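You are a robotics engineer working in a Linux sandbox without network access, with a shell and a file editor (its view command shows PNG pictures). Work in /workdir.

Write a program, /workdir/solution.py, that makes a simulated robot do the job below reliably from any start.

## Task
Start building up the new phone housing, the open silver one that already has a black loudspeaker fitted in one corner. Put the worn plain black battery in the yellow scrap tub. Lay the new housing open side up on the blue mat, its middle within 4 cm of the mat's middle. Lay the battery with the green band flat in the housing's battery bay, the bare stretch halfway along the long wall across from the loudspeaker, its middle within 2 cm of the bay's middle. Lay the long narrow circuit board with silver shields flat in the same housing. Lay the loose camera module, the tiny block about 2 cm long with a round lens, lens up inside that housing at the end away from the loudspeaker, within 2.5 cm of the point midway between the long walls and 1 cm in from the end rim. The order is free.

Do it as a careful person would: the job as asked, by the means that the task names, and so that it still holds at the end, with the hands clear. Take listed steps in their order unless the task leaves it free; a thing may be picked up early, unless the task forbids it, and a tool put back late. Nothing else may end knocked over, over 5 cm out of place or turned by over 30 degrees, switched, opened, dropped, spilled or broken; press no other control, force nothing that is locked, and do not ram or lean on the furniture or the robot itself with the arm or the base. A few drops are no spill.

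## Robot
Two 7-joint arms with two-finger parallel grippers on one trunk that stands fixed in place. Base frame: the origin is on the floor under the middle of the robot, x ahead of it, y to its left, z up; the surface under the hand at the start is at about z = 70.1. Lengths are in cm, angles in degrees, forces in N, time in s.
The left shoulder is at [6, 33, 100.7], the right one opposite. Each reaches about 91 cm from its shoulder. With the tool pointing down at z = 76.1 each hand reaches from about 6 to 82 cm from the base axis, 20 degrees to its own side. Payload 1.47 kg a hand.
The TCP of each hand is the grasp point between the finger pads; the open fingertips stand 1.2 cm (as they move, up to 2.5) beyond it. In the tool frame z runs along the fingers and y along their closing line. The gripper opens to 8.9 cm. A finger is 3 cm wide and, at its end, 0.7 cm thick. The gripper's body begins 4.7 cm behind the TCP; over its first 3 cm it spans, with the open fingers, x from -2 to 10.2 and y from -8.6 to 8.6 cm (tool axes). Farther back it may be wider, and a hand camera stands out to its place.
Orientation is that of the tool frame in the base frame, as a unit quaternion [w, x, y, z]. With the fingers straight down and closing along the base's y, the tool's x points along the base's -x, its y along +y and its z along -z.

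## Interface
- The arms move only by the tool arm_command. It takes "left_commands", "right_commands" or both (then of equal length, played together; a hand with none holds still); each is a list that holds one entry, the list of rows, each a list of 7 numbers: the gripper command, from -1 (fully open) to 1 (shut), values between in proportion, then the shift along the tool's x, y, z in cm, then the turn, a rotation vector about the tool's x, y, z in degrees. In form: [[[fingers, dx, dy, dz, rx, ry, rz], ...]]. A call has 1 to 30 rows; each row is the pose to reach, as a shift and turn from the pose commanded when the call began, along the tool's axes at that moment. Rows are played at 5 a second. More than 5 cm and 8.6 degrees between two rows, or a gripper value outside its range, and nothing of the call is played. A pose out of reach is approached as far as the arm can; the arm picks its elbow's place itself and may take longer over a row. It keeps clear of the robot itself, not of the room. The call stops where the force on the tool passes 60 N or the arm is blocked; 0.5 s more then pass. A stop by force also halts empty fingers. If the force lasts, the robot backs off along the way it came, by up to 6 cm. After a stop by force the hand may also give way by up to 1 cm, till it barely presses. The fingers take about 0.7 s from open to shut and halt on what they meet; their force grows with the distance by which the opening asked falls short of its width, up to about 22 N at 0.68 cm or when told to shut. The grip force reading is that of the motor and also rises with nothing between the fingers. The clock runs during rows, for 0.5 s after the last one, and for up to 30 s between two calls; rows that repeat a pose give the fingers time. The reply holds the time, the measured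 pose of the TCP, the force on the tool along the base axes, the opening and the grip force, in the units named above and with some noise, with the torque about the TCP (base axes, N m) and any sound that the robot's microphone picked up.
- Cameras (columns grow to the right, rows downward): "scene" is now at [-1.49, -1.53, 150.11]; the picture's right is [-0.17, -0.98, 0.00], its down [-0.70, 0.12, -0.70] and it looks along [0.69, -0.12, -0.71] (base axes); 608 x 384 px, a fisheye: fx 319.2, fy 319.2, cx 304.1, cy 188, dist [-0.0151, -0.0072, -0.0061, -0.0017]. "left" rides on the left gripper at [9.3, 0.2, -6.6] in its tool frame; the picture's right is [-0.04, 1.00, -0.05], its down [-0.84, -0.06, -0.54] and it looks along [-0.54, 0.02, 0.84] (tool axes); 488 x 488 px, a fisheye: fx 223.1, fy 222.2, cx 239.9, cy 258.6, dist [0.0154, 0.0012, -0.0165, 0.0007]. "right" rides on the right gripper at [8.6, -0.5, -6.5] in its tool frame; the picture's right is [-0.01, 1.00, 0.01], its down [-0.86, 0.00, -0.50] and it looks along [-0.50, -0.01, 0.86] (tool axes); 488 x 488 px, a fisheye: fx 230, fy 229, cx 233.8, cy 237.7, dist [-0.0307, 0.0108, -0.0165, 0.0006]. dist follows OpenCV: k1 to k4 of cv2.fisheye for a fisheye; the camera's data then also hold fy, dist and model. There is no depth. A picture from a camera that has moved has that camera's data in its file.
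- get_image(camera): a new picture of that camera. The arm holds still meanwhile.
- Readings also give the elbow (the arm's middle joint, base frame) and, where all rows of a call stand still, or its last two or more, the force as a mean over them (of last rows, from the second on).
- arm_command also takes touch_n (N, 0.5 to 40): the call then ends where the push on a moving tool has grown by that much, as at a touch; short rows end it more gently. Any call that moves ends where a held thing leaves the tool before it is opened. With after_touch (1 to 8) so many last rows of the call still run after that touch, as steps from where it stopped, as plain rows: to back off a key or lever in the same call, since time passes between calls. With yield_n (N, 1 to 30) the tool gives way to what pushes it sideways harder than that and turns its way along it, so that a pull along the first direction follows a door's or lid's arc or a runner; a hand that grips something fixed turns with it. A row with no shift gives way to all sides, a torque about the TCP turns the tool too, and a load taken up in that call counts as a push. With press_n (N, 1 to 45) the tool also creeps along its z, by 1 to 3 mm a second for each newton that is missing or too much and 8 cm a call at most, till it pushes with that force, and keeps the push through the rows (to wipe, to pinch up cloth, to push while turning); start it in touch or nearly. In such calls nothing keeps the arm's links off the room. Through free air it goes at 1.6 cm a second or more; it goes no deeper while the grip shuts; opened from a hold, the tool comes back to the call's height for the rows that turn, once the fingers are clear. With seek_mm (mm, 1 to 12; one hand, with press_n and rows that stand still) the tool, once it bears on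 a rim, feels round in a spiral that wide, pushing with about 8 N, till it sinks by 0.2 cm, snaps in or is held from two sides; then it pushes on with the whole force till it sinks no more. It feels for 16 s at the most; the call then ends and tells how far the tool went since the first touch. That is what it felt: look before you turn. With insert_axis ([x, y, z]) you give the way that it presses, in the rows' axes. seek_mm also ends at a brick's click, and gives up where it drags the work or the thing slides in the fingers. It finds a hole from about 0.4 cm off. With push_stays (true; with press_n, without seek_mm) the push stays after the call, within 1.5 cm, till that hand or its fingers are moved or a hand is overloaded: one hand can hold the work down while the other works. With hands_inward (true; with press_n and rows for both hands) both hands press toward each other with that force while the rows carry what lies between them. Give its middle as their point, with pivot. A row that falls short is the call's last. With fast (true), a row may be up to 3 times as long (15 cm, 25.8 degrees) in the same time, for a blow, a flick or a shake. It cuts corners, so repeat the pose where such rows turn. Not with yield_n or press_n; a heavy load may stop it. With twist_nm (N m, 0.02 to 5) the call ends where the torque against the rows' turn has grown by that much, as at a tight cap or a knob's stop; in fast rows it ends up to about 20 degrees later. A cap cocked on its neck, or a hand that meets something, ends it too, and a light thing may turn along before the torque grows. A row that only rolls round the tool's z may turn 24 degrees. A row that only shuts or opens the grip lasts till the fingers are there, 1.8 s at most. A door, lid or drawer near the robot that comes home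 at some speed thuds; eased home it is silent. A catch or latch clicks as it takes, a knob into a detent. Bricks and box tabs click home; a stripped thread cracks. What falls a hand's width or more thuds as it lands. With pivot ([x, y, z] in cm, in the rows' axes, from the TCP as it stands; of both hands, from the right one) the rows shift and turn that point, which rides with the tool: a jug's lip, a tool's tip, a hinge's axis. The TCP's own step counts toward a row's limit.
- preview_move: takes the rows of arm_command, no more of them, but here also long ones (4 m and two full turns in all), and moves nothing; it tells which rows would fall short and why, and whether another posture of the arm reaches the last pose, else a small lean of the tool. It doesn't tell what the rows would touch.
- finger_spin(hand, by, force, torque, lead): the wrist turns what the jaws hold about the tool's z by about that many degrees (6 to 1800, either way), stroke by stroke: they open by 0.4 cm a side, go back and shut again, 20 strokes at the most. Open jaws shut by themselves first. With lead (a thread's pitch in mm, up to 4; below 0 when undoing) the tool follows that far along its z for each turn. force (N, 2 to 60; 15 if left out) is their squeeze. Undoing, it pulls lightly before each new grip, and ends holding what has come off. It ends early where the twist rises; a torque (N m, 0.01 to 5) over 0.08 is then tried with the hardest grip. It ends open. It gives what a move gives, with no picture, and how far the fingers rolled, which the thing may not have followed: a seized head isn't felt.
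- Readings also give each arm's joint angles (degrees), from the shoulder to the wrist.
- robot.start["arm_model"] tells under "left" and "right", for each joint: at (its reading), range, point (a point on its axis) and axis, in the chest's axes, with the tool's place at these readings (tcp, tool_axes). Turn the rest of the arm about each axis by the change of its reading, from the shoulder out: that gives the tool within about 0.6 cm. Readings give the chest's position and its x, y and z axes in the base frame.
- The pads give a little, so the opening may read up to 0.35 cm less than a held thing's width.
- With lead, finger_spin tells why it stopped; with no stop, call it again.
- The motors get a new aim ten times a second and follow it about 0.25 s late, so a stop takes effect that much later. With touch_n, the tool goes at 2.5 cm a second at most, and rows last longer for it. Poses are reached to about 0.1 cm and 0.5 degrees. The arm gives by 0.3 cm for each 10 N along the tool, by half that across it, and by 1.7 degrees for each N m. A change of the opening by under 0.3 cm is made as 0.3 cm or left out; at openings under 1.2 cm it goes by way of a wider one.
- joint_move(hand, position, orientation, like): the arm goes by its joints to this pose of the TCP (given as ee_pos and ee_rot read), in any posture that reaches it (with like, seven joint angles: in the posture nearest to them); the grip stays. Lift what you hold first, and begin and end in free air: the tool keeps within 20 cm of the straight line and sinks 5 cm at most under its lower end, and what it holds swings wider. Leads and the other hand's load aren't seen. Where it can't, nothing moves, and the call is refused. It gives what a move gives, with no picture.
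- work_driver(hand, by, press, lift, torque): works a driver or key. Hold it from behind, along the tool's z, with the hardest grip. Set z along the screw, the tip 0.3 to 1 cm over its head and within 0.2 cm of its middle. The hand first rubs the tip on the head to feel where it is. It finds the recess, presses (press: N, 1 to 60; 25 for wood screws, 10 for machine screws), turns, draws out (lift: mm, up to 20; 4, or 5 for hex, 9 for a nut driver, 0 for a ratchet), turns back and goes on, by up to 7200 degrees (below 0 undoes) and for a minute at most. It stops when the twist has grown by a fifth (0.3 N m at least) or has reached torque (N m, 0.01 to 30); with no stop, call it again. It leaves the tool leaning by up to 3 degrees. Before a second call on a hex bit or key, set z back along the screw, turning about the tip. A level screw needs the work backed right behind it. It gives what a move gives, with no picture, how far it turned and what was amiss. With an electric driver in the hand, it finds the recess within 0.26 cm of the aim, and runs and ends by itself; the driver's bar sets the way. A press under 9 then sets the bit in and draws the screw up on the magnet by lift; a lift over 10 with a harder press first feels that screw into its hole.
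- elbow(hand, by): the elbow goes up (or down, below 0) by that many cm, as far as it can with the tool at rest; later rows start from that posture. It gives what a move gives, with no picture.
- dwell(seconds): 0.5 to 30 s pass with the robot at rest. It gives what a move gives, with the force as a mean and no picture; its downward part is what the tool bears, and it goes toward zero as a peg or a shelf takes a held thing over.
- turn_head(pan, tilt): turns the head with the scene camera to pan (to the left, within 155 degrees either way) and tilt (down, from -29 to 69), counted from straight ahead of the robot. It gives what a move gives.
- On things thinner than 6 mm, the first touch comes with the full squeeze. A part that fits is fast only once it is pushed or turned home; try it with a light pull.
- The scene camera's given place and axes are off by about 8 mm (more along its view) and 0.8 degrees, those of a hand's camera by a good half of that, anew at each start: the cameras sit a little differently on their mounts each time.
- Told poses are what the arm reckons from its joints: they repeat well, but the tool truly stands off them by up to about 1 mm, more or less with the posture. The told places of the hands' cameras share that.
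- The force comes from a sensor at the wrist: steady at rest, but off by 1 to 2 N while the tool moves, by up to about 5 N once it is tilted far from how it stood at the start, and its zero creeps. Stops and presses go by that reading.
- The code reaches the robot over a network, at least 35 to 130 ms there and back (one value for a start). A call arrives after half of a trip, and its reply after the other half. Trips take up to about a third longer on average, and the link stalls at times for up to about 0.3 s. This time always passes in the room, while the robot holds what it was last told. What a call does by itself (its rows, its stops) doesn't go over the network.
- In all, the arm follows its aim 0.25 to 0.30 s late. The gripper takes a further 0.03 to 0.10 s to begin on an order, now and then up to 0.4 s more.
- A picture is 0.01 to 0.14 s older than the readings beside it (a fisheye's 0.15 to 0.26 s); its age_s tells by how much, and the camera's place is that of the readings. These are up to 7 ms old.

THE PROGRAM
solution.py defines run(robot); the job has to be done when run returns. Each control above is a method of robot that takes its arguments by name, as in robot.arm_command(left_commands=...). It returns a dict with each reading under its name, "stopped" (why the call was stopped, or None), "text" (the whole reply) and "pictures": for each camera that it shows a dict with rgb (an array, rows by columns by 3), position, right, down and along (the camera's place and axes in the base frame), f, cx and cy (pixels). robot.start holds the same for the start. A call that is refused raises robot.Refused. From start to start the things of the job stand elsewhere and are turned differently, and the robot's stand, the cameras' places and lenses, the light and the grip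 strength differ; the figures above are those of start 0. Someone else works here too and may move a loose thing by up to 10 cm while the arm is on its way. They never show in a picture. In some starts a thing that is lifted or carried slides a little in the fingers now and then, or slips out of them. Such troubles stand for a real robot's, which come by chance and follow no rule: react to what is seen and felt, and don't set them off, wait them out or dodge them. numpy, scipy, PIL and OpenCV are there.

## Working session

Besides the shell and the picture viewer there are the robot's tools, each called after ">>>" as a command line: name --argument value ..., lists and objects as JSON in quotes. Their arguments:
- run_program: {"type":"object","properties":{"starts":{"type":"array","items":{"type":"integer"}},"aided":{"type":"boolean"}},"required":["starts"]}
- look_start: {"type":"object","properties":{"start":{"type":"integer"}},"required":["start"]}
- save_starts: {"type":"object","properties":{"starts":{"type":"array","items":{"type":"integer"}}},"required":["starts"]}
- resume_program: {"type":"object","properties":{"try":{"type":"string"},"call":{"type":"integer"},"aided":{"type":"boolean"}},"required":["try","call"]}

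Start 0 reads:
t: 0.0
left_ee_pos: [54.9, 33.05, 93.07]
left_ee_rot: [0.0, -0.001, 1.0, 0.0]
left_ft_force: [0.0, 0.0, 0.0]
left_moment: [0.0, 0.0, 0.0]
left_opening: 8.87
left_grip_force: 0.0
left_joint angles: [105.8, -44.0, -89.1, 113.0, -46.2, 74.3, -147.1]
left_elbow: [16.5, 51.09, 121.79]
right_ee_pos: [45.98, -5.76, 102.69]
right_ee_rot: [0.0, 0.0, 1.0, 0.0]
right_ft_force: [0.0, 0.0, 0.0]
right_moment: [0.0, 0.0, 0.0]
right_opening: 8.87
right_grip_force: 0.1
right_joint angles: [29.0, 1.0, 5.3, 105.9, -0.1, 73.1, -145.7]
right_elbow: [10.8, -29.81, 129.9]
chest position: [0.02, 0.0, 100.7]
chest axes: [[1.0, 0.0005, 0.0], [-0.0005, 1.0, 0.0], [0.0, 0.0, 1.0]]
head pan, tilt: [-10.0, 45.3]
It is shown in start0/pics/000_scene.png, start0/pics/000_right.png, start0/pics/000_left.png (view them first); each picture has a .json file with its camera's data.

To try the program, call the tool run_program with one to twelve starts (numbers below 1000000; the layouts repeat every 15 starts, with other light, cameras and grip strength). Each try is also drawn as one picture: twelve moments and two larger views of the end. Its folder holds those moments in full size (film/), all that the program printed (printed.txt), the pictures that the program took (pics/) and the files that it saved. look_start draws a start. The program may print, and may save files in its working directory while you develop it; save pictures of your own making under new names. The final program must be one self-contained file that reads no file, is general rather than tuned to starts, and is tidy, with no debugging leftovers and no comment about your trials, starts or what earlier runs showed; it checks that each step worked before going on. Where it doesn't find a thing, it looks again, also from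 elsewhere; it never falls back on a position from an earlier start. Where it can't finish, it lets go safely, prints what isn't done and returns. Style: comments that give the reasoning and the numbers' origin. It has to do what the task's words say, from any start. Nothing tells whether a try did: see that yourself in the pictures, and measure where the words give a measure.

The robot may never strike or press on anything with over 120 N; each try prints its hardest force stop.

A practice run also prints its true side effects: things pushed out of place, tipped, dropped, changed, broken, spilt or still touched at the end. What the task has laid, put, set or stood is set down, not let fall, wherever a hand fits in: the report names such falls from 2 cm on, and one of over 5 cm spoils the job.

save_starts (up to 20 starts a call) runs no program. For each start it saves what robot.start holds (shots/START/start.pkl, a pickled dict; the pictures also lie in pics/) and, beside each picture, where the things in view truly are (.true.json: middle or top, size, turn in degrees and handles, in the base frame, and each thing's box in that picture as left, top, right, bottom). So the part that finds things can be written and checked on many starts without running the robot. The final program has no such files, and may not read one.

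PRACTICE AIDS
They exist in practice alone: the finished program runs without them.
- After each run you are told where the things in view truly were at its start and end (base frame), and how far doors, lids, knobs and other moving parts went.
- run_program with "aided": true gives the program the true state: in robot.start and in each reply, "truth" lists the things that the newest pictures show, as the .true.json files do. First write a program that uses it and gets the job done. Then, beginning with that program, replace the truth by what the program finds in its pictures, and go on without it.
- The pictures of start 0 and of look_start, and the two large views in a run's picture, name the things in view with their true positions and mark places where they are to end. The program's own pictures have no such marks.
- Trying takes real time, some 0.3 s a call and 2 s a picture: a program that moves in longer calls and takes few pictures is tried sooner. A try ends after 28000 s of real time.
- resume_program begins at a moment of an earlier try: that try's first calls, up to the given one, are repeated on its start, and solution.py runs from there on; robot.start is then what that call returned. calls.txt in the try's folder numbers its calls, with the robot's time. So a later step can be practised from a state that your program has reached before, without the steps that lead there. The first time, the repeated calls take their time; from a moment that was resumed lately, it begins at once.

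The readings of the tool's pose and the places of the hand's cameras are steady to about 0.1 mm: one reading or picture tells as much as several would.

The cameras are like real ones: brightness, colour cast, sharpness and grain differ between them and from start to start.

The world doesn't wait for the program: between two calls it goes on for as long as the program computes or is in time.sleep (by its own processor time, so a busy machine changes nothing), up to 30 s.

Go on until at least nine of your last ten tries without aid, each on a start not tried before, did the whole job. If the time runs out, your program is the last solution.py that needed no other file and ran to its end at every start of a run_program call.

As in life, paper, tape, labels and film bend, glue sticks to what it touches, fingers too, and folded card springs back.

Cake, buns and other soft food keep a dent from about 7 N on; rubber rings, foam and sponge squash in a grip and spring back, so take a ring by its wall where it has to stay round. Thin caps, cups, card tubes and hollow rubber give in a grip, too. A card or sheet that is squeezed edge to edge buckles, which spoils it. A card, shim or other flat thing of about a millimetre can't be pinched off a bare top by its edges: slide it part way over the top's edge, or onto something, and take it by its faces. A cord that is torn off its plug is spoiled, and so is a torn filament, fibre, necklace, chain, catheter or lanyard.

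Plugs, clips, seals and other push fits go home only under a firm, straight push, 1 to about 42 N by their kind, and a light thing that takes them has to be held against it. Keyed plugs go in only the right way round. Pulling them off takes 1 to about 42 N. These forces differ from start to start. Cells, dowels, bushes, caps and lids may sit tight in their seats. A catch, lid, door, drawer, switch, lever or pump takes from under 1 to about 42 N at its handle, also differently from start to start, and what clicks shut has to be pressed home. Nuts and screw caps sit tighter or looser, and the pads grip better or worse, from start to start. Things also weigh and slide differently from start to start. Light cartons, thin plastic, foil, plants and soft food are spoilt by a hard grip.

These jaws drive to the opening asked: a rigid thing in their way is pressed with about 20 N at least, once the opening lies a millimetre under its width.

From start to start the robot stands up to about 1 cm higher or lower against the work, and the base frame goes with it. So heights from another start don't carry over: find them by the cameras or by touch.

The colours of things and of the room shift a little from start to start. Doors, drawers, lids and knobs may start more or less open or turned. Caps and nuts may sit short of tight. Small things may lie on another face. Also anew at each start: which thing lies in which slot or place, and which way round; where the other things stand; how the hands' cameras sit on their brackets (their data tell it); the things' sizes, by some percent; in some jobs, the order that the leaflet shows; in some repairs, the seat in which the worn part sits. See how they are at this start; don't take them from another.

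```bash
cd /workdir; ls -laR . | head -50; cat start0/pics/*.json; nproc; free -g; python3 -c "import cv2, numpy, scipy; print(cv2.__version__, numpy.__version__, scipy.__version__)"
```

```text
.:
total 16
drwxr-xr-x  4 agent agent 4096 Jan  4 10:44 .
drwxr-xr-x 22 root  root  4096 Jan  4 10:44 ..
drwxr-xr-x  2 agent agent 4096 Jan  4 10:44 pics
drwxr-xr-x  3 agent agent 4096 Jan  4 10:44 start0

./pics:
total 8
drwxr-xr-x 2 agent agent 4096 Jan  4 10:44 .
drwxr-xr-x 4 agent agent 4096 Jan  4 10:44 ..

./start0:
total 12
drwxr-xr-x 3 agent agent 4096 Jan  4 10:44 .
drwxr-xr-x 4 agent agent 4096 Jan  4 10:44 ..
drwxr-xr-x 2 agent agent 4096 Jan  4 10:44 pics

./start0/pics:
total 1040
drwxr-xr-x 2 agent agent   4096 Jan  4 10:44 .
drwxr-xr-x 3 agent agent   4096 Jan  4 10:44 ..
-rw-r--r-- 1 agent agent    270 Jan  1  1970 000_left.json
-rw-r--r-- 1 agent agent 353744 Jan  1  1970 000_left.png
-rw-r--r-- 1 agent agent    274 Jan  1  1970 000_right.json
-rw-r--r-- 1 agent agent 350432 Jan  1  1970 000_right.png
-rw-r--r-- 1 agent agent    275 Jan  1  1970 000_scene.json
-rw-r--r-- 1 agent agent 333151 Jan  1  1970 000_scene.png
{"position": [45.59, 33.11, 99.54], "right": [0.037, 0.9978, 0.0537], "down": [0.8397, -0.0602, 0.5397], "along": [0.5417, 0.0252, -0.8402], "f": 223.1, "cx": 239.9, "cy": 258.6, "fy": 222.2, "dist": [0.0154, 0.0012, -0.0165, 0.0007], "model": "fisheye", "age_s": 0.189}{"position": [37.29, -6.34, 109.11], "right": [0.0072, 0.9999, -0.0084], "down": [0.8655, -0.0021, 0.5009], "along": [0.5009, -0.0108, -0.8654], "f": 230.0, "cx": 233.8, "cy": 237.7, "fy": 229.0, "dist": [-0.0307, 0.0108, -0.0165, 0.0006], "model": "fisheye", "age_s": 0.18}{"position": [-1.49, -1.53, 150.11], "right": [-0.1727, -0.985, 0.0], "down": [-0.7001, 0.1227, -0.7034], "along":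 [0.6928, -0.1215, -0.7108], "f": 319.2, "cx": 304.1, "cy": 188.0, "fy": 319.2, "dist": [-0.0151, -0.0072, -0.0061, -0.0017], "model": "fisheye", "age_s": 0.201}2
               total        used        free      shared  buff/cache   available
Mem:               3           0           3           0           0           3
Swap:              0           0           0
4.12.0 2.3.5 1.16.1
```

View /workdir/start0/pics/000_scene.png

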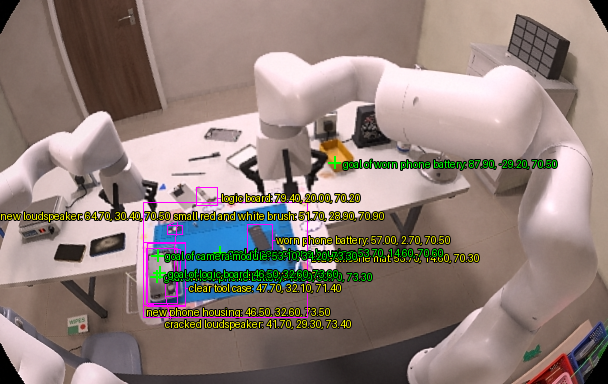

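View /workdir/start0/pics/000_right.png

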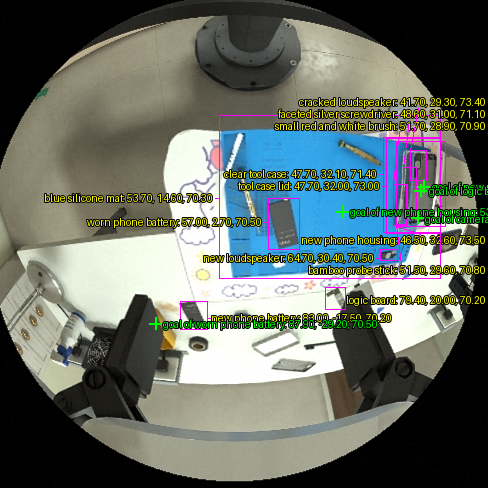

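View /workdir/start0/pics/000_left.png

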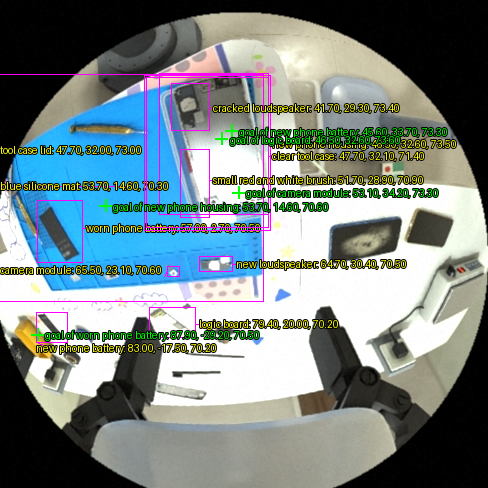

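>>> save_starts --starts '[0,1,2,3,4,5,6,7,8,9,10,11,12,13,14,15,16,17,18,19]'

```text
shots/0: start.pkl, pics/000_scene.true.json, pics/000_right.true.json, pics/000_left.true.json
shots/1: start.pkl, pics/000_scene.true.json, pics/000_right.true.json, pics/000_left.true.json
shots/2: start.pkl, pics/000_scene.true.json, pics/000_right.true.json, pics/000_left.true.json
shots/3: start.pkl, pics/000_scene.true.json, pics/000_right.true.json, pics/000_left.true.json
shots/4: start.pkl, pics/000_scene.true.json, pics/000_right.true.json, pics/000_left.true.json
shots/5: start.pkl, pics/000_scene.true.json, pics/000_right.true.json, pics/000_left.true.json
shots/6: start.pkl, pics/000_scene.true.json, pics/000_right.true.json, pics/000_left.true.json
shots/7: start.pkl, pics/000_scene.true.json, pics/000_right.true.json, pics/000_left.true.json
shots/8: start.pkl, pics/000_scene.true.json, pics/000_right.true.json, pics/000_left.true.json
shots/9: start.pkl, pics/000_scene.true.json, pics/000_right.true.json, pics/000_left.true.json
shots/10: start.pkl, pics/000_scene.true.json, pics/000_right.true.json, pics/000_left.true.json
shots/11: start.pkl, pics/000_scene.true.json, pics/000_right.true.json, pics/000_left.true.json
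shots/12: start.pkl, pics/000_scene.true.json, pics/000_right.true.json, pics/000_left.true.json
shots/13: start.pkl, pics/000_scene.true.json, pics/000_right.true.json, pics/000_left.true.json
shots/14: start.pkl, pics/000_scene.true.json, pics/000_right.true.json, pics/000_left.true.json
shots/15: start.pkl, pics/000_scene.true.json, pics/000_right.true.json, pics/000_left.true.json
shots/16: start.pkl, pics/000_scene.true.json, pics/000_right.true.json, pics/000_left.true.json
shots/17: start.pkl, pics/000_scene.true.json, pics/000_right.true.json, pics/000_left.true.json
shots/18: start.pkl, pics/000_scene.true.json, pics/000_right.true.json, pics/000_left.true.json
shots/19: start.pkl, pics/000_scene.true.json, pics/000_right.true.json, pics/000_left.true.json
```

```bash
cd /workdir; ls shots/0 shots/0/pics; cat shots/0/pics/000_scene.true.json; echo; cat shots/0/pics/000_left.true.json; echo; python3 -c "
import pickle
d=pickle.load(open('shots/0/start.pkl','rb'))
for k,v in d.items():
    if k=='pictures':
        for c,p in v.items(): print(c,{a:(b if a!='rgb' else b.shape) for a,b in p.items()})
    else: print(k,repr(v))
"
```

```text
shots/0:
pics
start.pkl

shots/0/pics:
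000_left.json
000_left.png
000_left.true.json
000_right.json
000_right.png
000_right.true.json
000_scene.json
000_scene.png
000_scene.true.json
{"time_s": 0.0, "things": [{"name": "worn phone battery", "centre": [57.0, 2.7, 70.5], "size": [4.2, 10.0, 0.3], "yaw": 107.0, "tilt": 0, "foot_top_z": [70.3, 70.7], "box": [247, 224, 272, 254]}, {"name": "scrap tub", "top": [87.9, -29.2, 70.5], "size": [7.6, 12.5], "yaw": -76.0}, {"name": "new phone housing", "centre": [46.5, 32.6, 73.5], "size": [7.8, 15.8, 0.7], "yaw": -79.0, "tilt": 2, "foot_top_z": [73.1, 74.0], "box": [146, 248, 177, 303]}, {"name": "blue silicone mat", "centre": [53.7, 14.6, 70.3], "size": [45.5, 30.0, 0.5], "yaw": -87.0, "tilt": 0, "foot_top_z": [70.1, 70.5], "box": [143, 202, 307, 317]}, {"name": "new phone battery", "centre": [83.0, -17.5, 70.2], "size": [4.2, 10.0, 0.3], "yaw": -79.0, "tilt": 0, "foot_top_z": [70.1, 70.4]}, {"name": "new housing battery bay", "top": [45.6, 33.7, 73.3], "size": [4.6, 10.8], "yaw": -79.0}, {"name": "logic board", "centre": [79.4, 20.0, 70.2], "size": [3.5, 10.0, 0.3], "yaw": 125.0, "tilt": 0, "foot_top_z": [70.1, 70.3], "box": [196, 187, 217, 205]}, {"name": "camera module", "centre": [65.5, 23.1, 70.6], "size": [0.9, 1.9, 0.6], "yaw": 130.0, "tilt": 0, "foot_top_z": [70.3, 70.9]}, {"name": "new housing bracket seat", "top": [53.1, 34.2, 73.3], "size": [3.0, 2.6], "yaw": -79.0}, {"name": "tool case lid", "centre": [47.7, 32.0, 73.0], "handles": [[46.8, 37.4, 73.2]], "moves": "turns", "axis": [0.99, 0.16, 0.0], "pivot": [48.5, 27.0, 72.2], "now": -0.0, "shut_open": [0.0, 178.0], "box": [143, 242, 185, 305]}, {"name": "bamboo probe stick", "centre": [51.5, 29.6, 70.8], "size": [0.5, 0.5, 9.5], "yaw": 101.0, "tilt": 90, "foot_top_z": [70.4, 71.2]}, {"name": "small red and white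 brush", "centre": [51.7, 28.9, 70.9], "size": [0.8, 0.8, 9.3], "yaw": 99.0, "tilt": 90, "foot_top_z": [70.4, 71.5], "box": [174, 249, 180, 276]}, {"name": "faceted silver screwdriver", "centre": [48.6, 31.0, 71.1], "size": [1.1, 1.1, 11.6], "yaw": -75.0, "tilt": 90, "foot_top_z": [70.4, 71.8]}, {"name": "clear tool case", "centre": [47.7, 32.1, 71.4], "size": [9.8, 17.6, 1.9], "yaw": -81.0, "tilt": 2, "foot_top_z": [70.3, 72.5], "box": [147, 243, 185, 306]}, {"name": "cracked loudspeaker", "centre": [41.7, 29.3, 73.4], "size": [2.5, 4.6, 0.4], "yaw": -79.0, "tilt": 2, "foot_top_z": [73.2, 73.6], "box": [165, 278, 176, 296]}, {"name": "new loudspeaker", "centre": [64.7, 30.4, 70.5], "size": [2.5, 4.6, 0.4], "yaw": 3.0, "tilt": 0, "foot_top_z": [70.3, 70.7], "box": [167, 225, 182, 234]}]}
{"time_s": 0.0, "things": [{"name": "worn phone battery", "centre": [57.0, 2.7, 70.5], "size": [4.2, 10.0, 0.3], "yaw": 107.0, "tilt": 0, "foot_top_z": [70.3, 70.7], "box": [37, 200, 82, 262]}, {"name": "scrap tub", "top": [87.9, -29.2, 70.5], "size": [7.6, 12.5], "yaw": -76.0}, {"name": "new phone housing", "centre": [46.5, 32.6, 73.5], "size": [7.8, 15.8, 0.7], "yaw": -79.0, "tilt": 2, "foot_top_z": [73.1, 74.0], "box": [159, 73, 268, 214]}, {"name": "blue silicone mat", "centre": [53.7, 14.6, 70.3], "size": [45.5, 30.0, 0.5], "yaw": -87.0, "tilt": 0, "foot_top_z": [70.1, 70.5], "box": [-9, 74, 263, 301]}, {"name": "new phone battery", "centre": [83.0, -17.5, 70.2], "size": [4.2, 10.0, 0.3], "yaw": -79.0, "tilt": 0, "foot_top_z": [70.1, 70.4], "box": [36, 312, 67, 342]}, {"name": "new housing battery bay", "top": [45.6, 33.7, 73.3], "size": [4.6, 10.8], "yaw": -79.0}, {"name": "logic board", "centre": [79.4, 20.0, 70.2], "size": [3.5, 10.0, 0.3], "yaw": 125.0, "tilt": 0, "foot_top_z":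 [70.1, 70.3], "box": [149, 307, 195, 337]}, {"name": "camera module", "centre": [65.5, 23.1, 70.6], "size": [0.9, 1.9, 0.6], "yaw": 130.0, "tilt": 0, "foot_top_z": [70.3, 70.9], "box": [167, 266, 179, 276]}, {"name": "new housing bracket seat", "top": [53.1, 34.2, 73.3], "size": [3.0, 2.6], "yaw": -79.0}, {"name": "tool case lid", "centre": [47.7, 32.0, 73.0], "handles": [[46.8, 37.4, 73.2]], "moves": "turns", "axis": [0.99, 0.16, 0.0], "pivot": [48.5, 27.0, 72.2], "now": -0.0, "shut_open": [0.0, 178.0], "box": [144, 75, 270, 230]}, {"name": "bamboo probe stick", "centre": [51.5, 29.6, 70.8], "size": [0.5, 0.5, 9.5], "yaw": 101.0, "tilt": 90, "foot_top_z": [70.4, 71.2]}, {"name": "small red and white brush", "centre": [51.7, 28.9, 70.9], "size": [0.8, 0.8, 9.3], "yaw": 99.0, "tilt": 90, "foot_top_z": [70.4, 71.5], "box": [180, 149, 209, 217]}, {"name": "faceted silver screwdriver", "centre": [48.6, 31.0, 71.1], "size": [1.1, 1.1, 11.6], "yaw": -75.0, "tilt": 90, "foot_top_z": [70.4, 71.8]}, {"name": "clear tool case", "centre": [47.7, 32.1, 71.4], "size": [9.8, 17.6, 1.9], "yaw": -81.0, "tilt": 2, "foot_top_z": [70.3, 72.5], "box": [146, 77, 268, 227]}, {"name": "cracked loudspeaker", "centre": [41.7, 29.3, 73.4], "size": [2.5, 4.6, 0.4], "yaw": -79.0, "tilt": 2, "foot_top_z": [73.2, 73.6], "box": [171, 83, 209, 130]}, {"name": "new loudspeaker", "centre": [64.7, 30.4, 70.5], "size": [2.5, 4.6, 0.4], "yaw": 3.0, "tilt": 0, "foot_top_z": [70.3, 70.7], "box": [199, 256, 232, 271]}]}
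stopped None
text 't: 0.0\nleft_ee_pos: [54.9, 33.05, 93.07]\nleft_ee_rot: [0.0, -0.001, 1.0, 0.0]\nleft_ft_force: [0.0, 0.0, 0.0]\nleft_moment: [0.0, 0.0, 0.0]\nleft_opening: 8.87\nleft_grip_force: 0.0\nleft_joint angles: [105.8, -44.0, -89.1, 113.0, -46.2, 74.3, -147.1]\nleft_elbow: [16.5, 51.09, 121.79]\nright_ee_pos: [45.98, -5.76, 102.69]\nright_ee_rot: [0.0, 0.0, 1.0, 0.0]\nright_ft_force: [0.0, 0.0, 0.0]\nright_moment: [0.0, 0.0, 0.0]\nright_opening: 8.87\nright_grip_force: 0.1\nright_joint angles: [29.0, 1.0, 5.3, 105.9, -0.1, 73.1, -145.7]\nright_elbow: [10.8, -29.81, 129.9]\nchest position: [0.02, 0.0, 100.7]\nchest axes: [[1.0, 0.0005, 0.0], [-0.0005, 1.0, 0.0], [0.0, 0.0, 1.0]]\nhead pan, tilt: [-10.0, 45.3]'
t 0.0
left_ee_pos [54.9, 33.05, 93.07]
left_ee_rot [0.0, -0.001, 1.0, 0.0]
left_ft_force [0.0, 0.0, 0.0]
left_moment [0.0, 0.0, 0.0]
left_opening 8.87
left_grip_force 0.0
left_joint angles [105.8, -44.0, -89.1, 113.0, -46.2, 74.3, -147.1]
left_elbow [16.5, 51.09, 121.79]
right_ee_pos [45.98, -5.76, 102.69]
right_ee_rot [0.0, 0.0, 1.0, 0.0]
right_ft_force [0.0, 0.0, 0.0]
right_moment [0.0, 0.0, 0.0]
right_opening 8.87
right_grip_force 0.1
right_joint angles [29.0, 1.0, 5.3, 105.9, -0.1, 73.1, -145.7]
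right_elbow [10.8, -29.81, 129.9]
chest position [0.02, 0.0, 100.7]
chest axes [[1.0, 0.0005, 0.0], [-0.0005, 1.0, 0.0], [0.0, 0.0, 1.0]]
head pan, tilt [-10.0, 45.3]
scene {'position': array([ -1.49,  -1.53, 150.11]), 'right': array([-0.1727, -0.985 ,  0.    ]), 'down': array([-0.7001,  0.1227, -0.7034]), 'along': array([ 0.6928, -0.1215, -0.7108]), 'f': 319.2, 'cx': 304.1, 'cy': 188.0, 'fy': 319.2, 'dist': array([-0.0151, -0.0072, -0.0061, -0.0017]), 'model': 'fisheye', 'age_s': 0.201, 'rgb': (384, 608, 3)}
right {'position': array([ 37.29,  -6.34, 109.11]), 'right': array([ 0.0072,  0.9999, -0.0084]), 'down': array([ 0.8655, -0.0021,  0.5009]), 'along': array([ 0.5009, -0.0108, -0.8654]), 'f': 230.0, 'cx': 233.8, 'cy': 237.7, 'fy': 229.0, 'dist': array([-0.0307,  0.0108, -0.0165,  0.0006]), 'model': 'fisheye', 'age_s': 0.18, 'rgb': (488, 488, 3)}
left {'position': array([45.59, 33.11, 99.54]), 'right': array([0.037 , 0.9978, 0.0537]), 'down': array([ 0.8397, -0.0602,  0.5397]), 'along': array([ 0.5417,  0.0252, -0.8402]), 'f': 223.1, 'cx': 239.9, 'cy': 258.6, 'fy': 222.2, 'dist': array([ 0.0154,  0.0012, -0.0165,  0.0007]), 'model': 'fisheye', 'age_s': 0.189, 'rgb': (488, 488, 3)}
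arm_model {'left': {'at': [105.79, -43.98, -89.06, 112.96, -46.19, 74.29, -147.1], 'range': [[-175.0, 175.0], [-116.0, 118.0], [-175.0, 175.0], [-3.0, 181.0], [-175.0, 175.0], [-95.0, 178.0], [-175.0, 175.0]], 'point': [[6.0, 33.0, 0.0], [6.0, 33.0, 0.0], [11.54, 52.58, 21.09], [16.57, 51.09, 21.15], [48.53, 37.13, 17.06], [48.53, 37.13, 17.06], [54.93, 33.02, 7.36]], 'axis': [[0.0, 0.0, -1.0], [0.9623, -0.2722, 0.0], [-0.189, -0.6681, -0.7196], [0.2116, 0.6879, -0.6943], [-0.8092, 0.5217, 0.2702], [0.542, 0.8404, 0.0007], [-0.0008, -0.0003, 1.0]], 'slides': [False, False, False, False, False, False, False], 'tcp': [54.94, 33.02, -7.62], 'tool_axes': [[-1.0, -0.0014, -0.0008], [-0.0014, 1.0, 0.0003], [0.0008, 0.0003, -1.0]]}, 'right': {'at': [29.04, 0.95, 5.26, 105.94, -0.08, 73.12, -145.67], 'range': [[-175.0, 175.0], [-116.0, 118.0], [-175.0, 175.0], [-3.0, 181.0], [-175.0, 175.0], [-95.0, 178.0], [-175.0, 175.0]], 'point': [[6.0, -33.0, 0.0], [6.0, -33.0, 0.0], [6.43, -32.76, 29.3], [10.76, -29.81, 29.21], [39.69, -10.07, 26.67], [39.69, -10.07, 26.67], [45.97, -5.78, 16.97]], 'axis': [[0.0, 0.0, 1.0], [-0.4853, 0.8743, 0.0], [0.0145, 0.0081, 0.9999], [-0.5635, 0.8261, 0.0015], [0.7903, 0.5395, -0.2905], [-0.5638, 0.8259, 0.0002], [-0.0003, 0.0001, -1.0]], 'slides': [False, False, False, False, False, False, False], 'tcp': [45.97, -5.78, 1.99], 'tool_axes': [[-1.0, 0.0002, 0.0003], [0.0002, 1.0, 0.0001], [-0.0003, 0.0001, -1.0]]}}
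```

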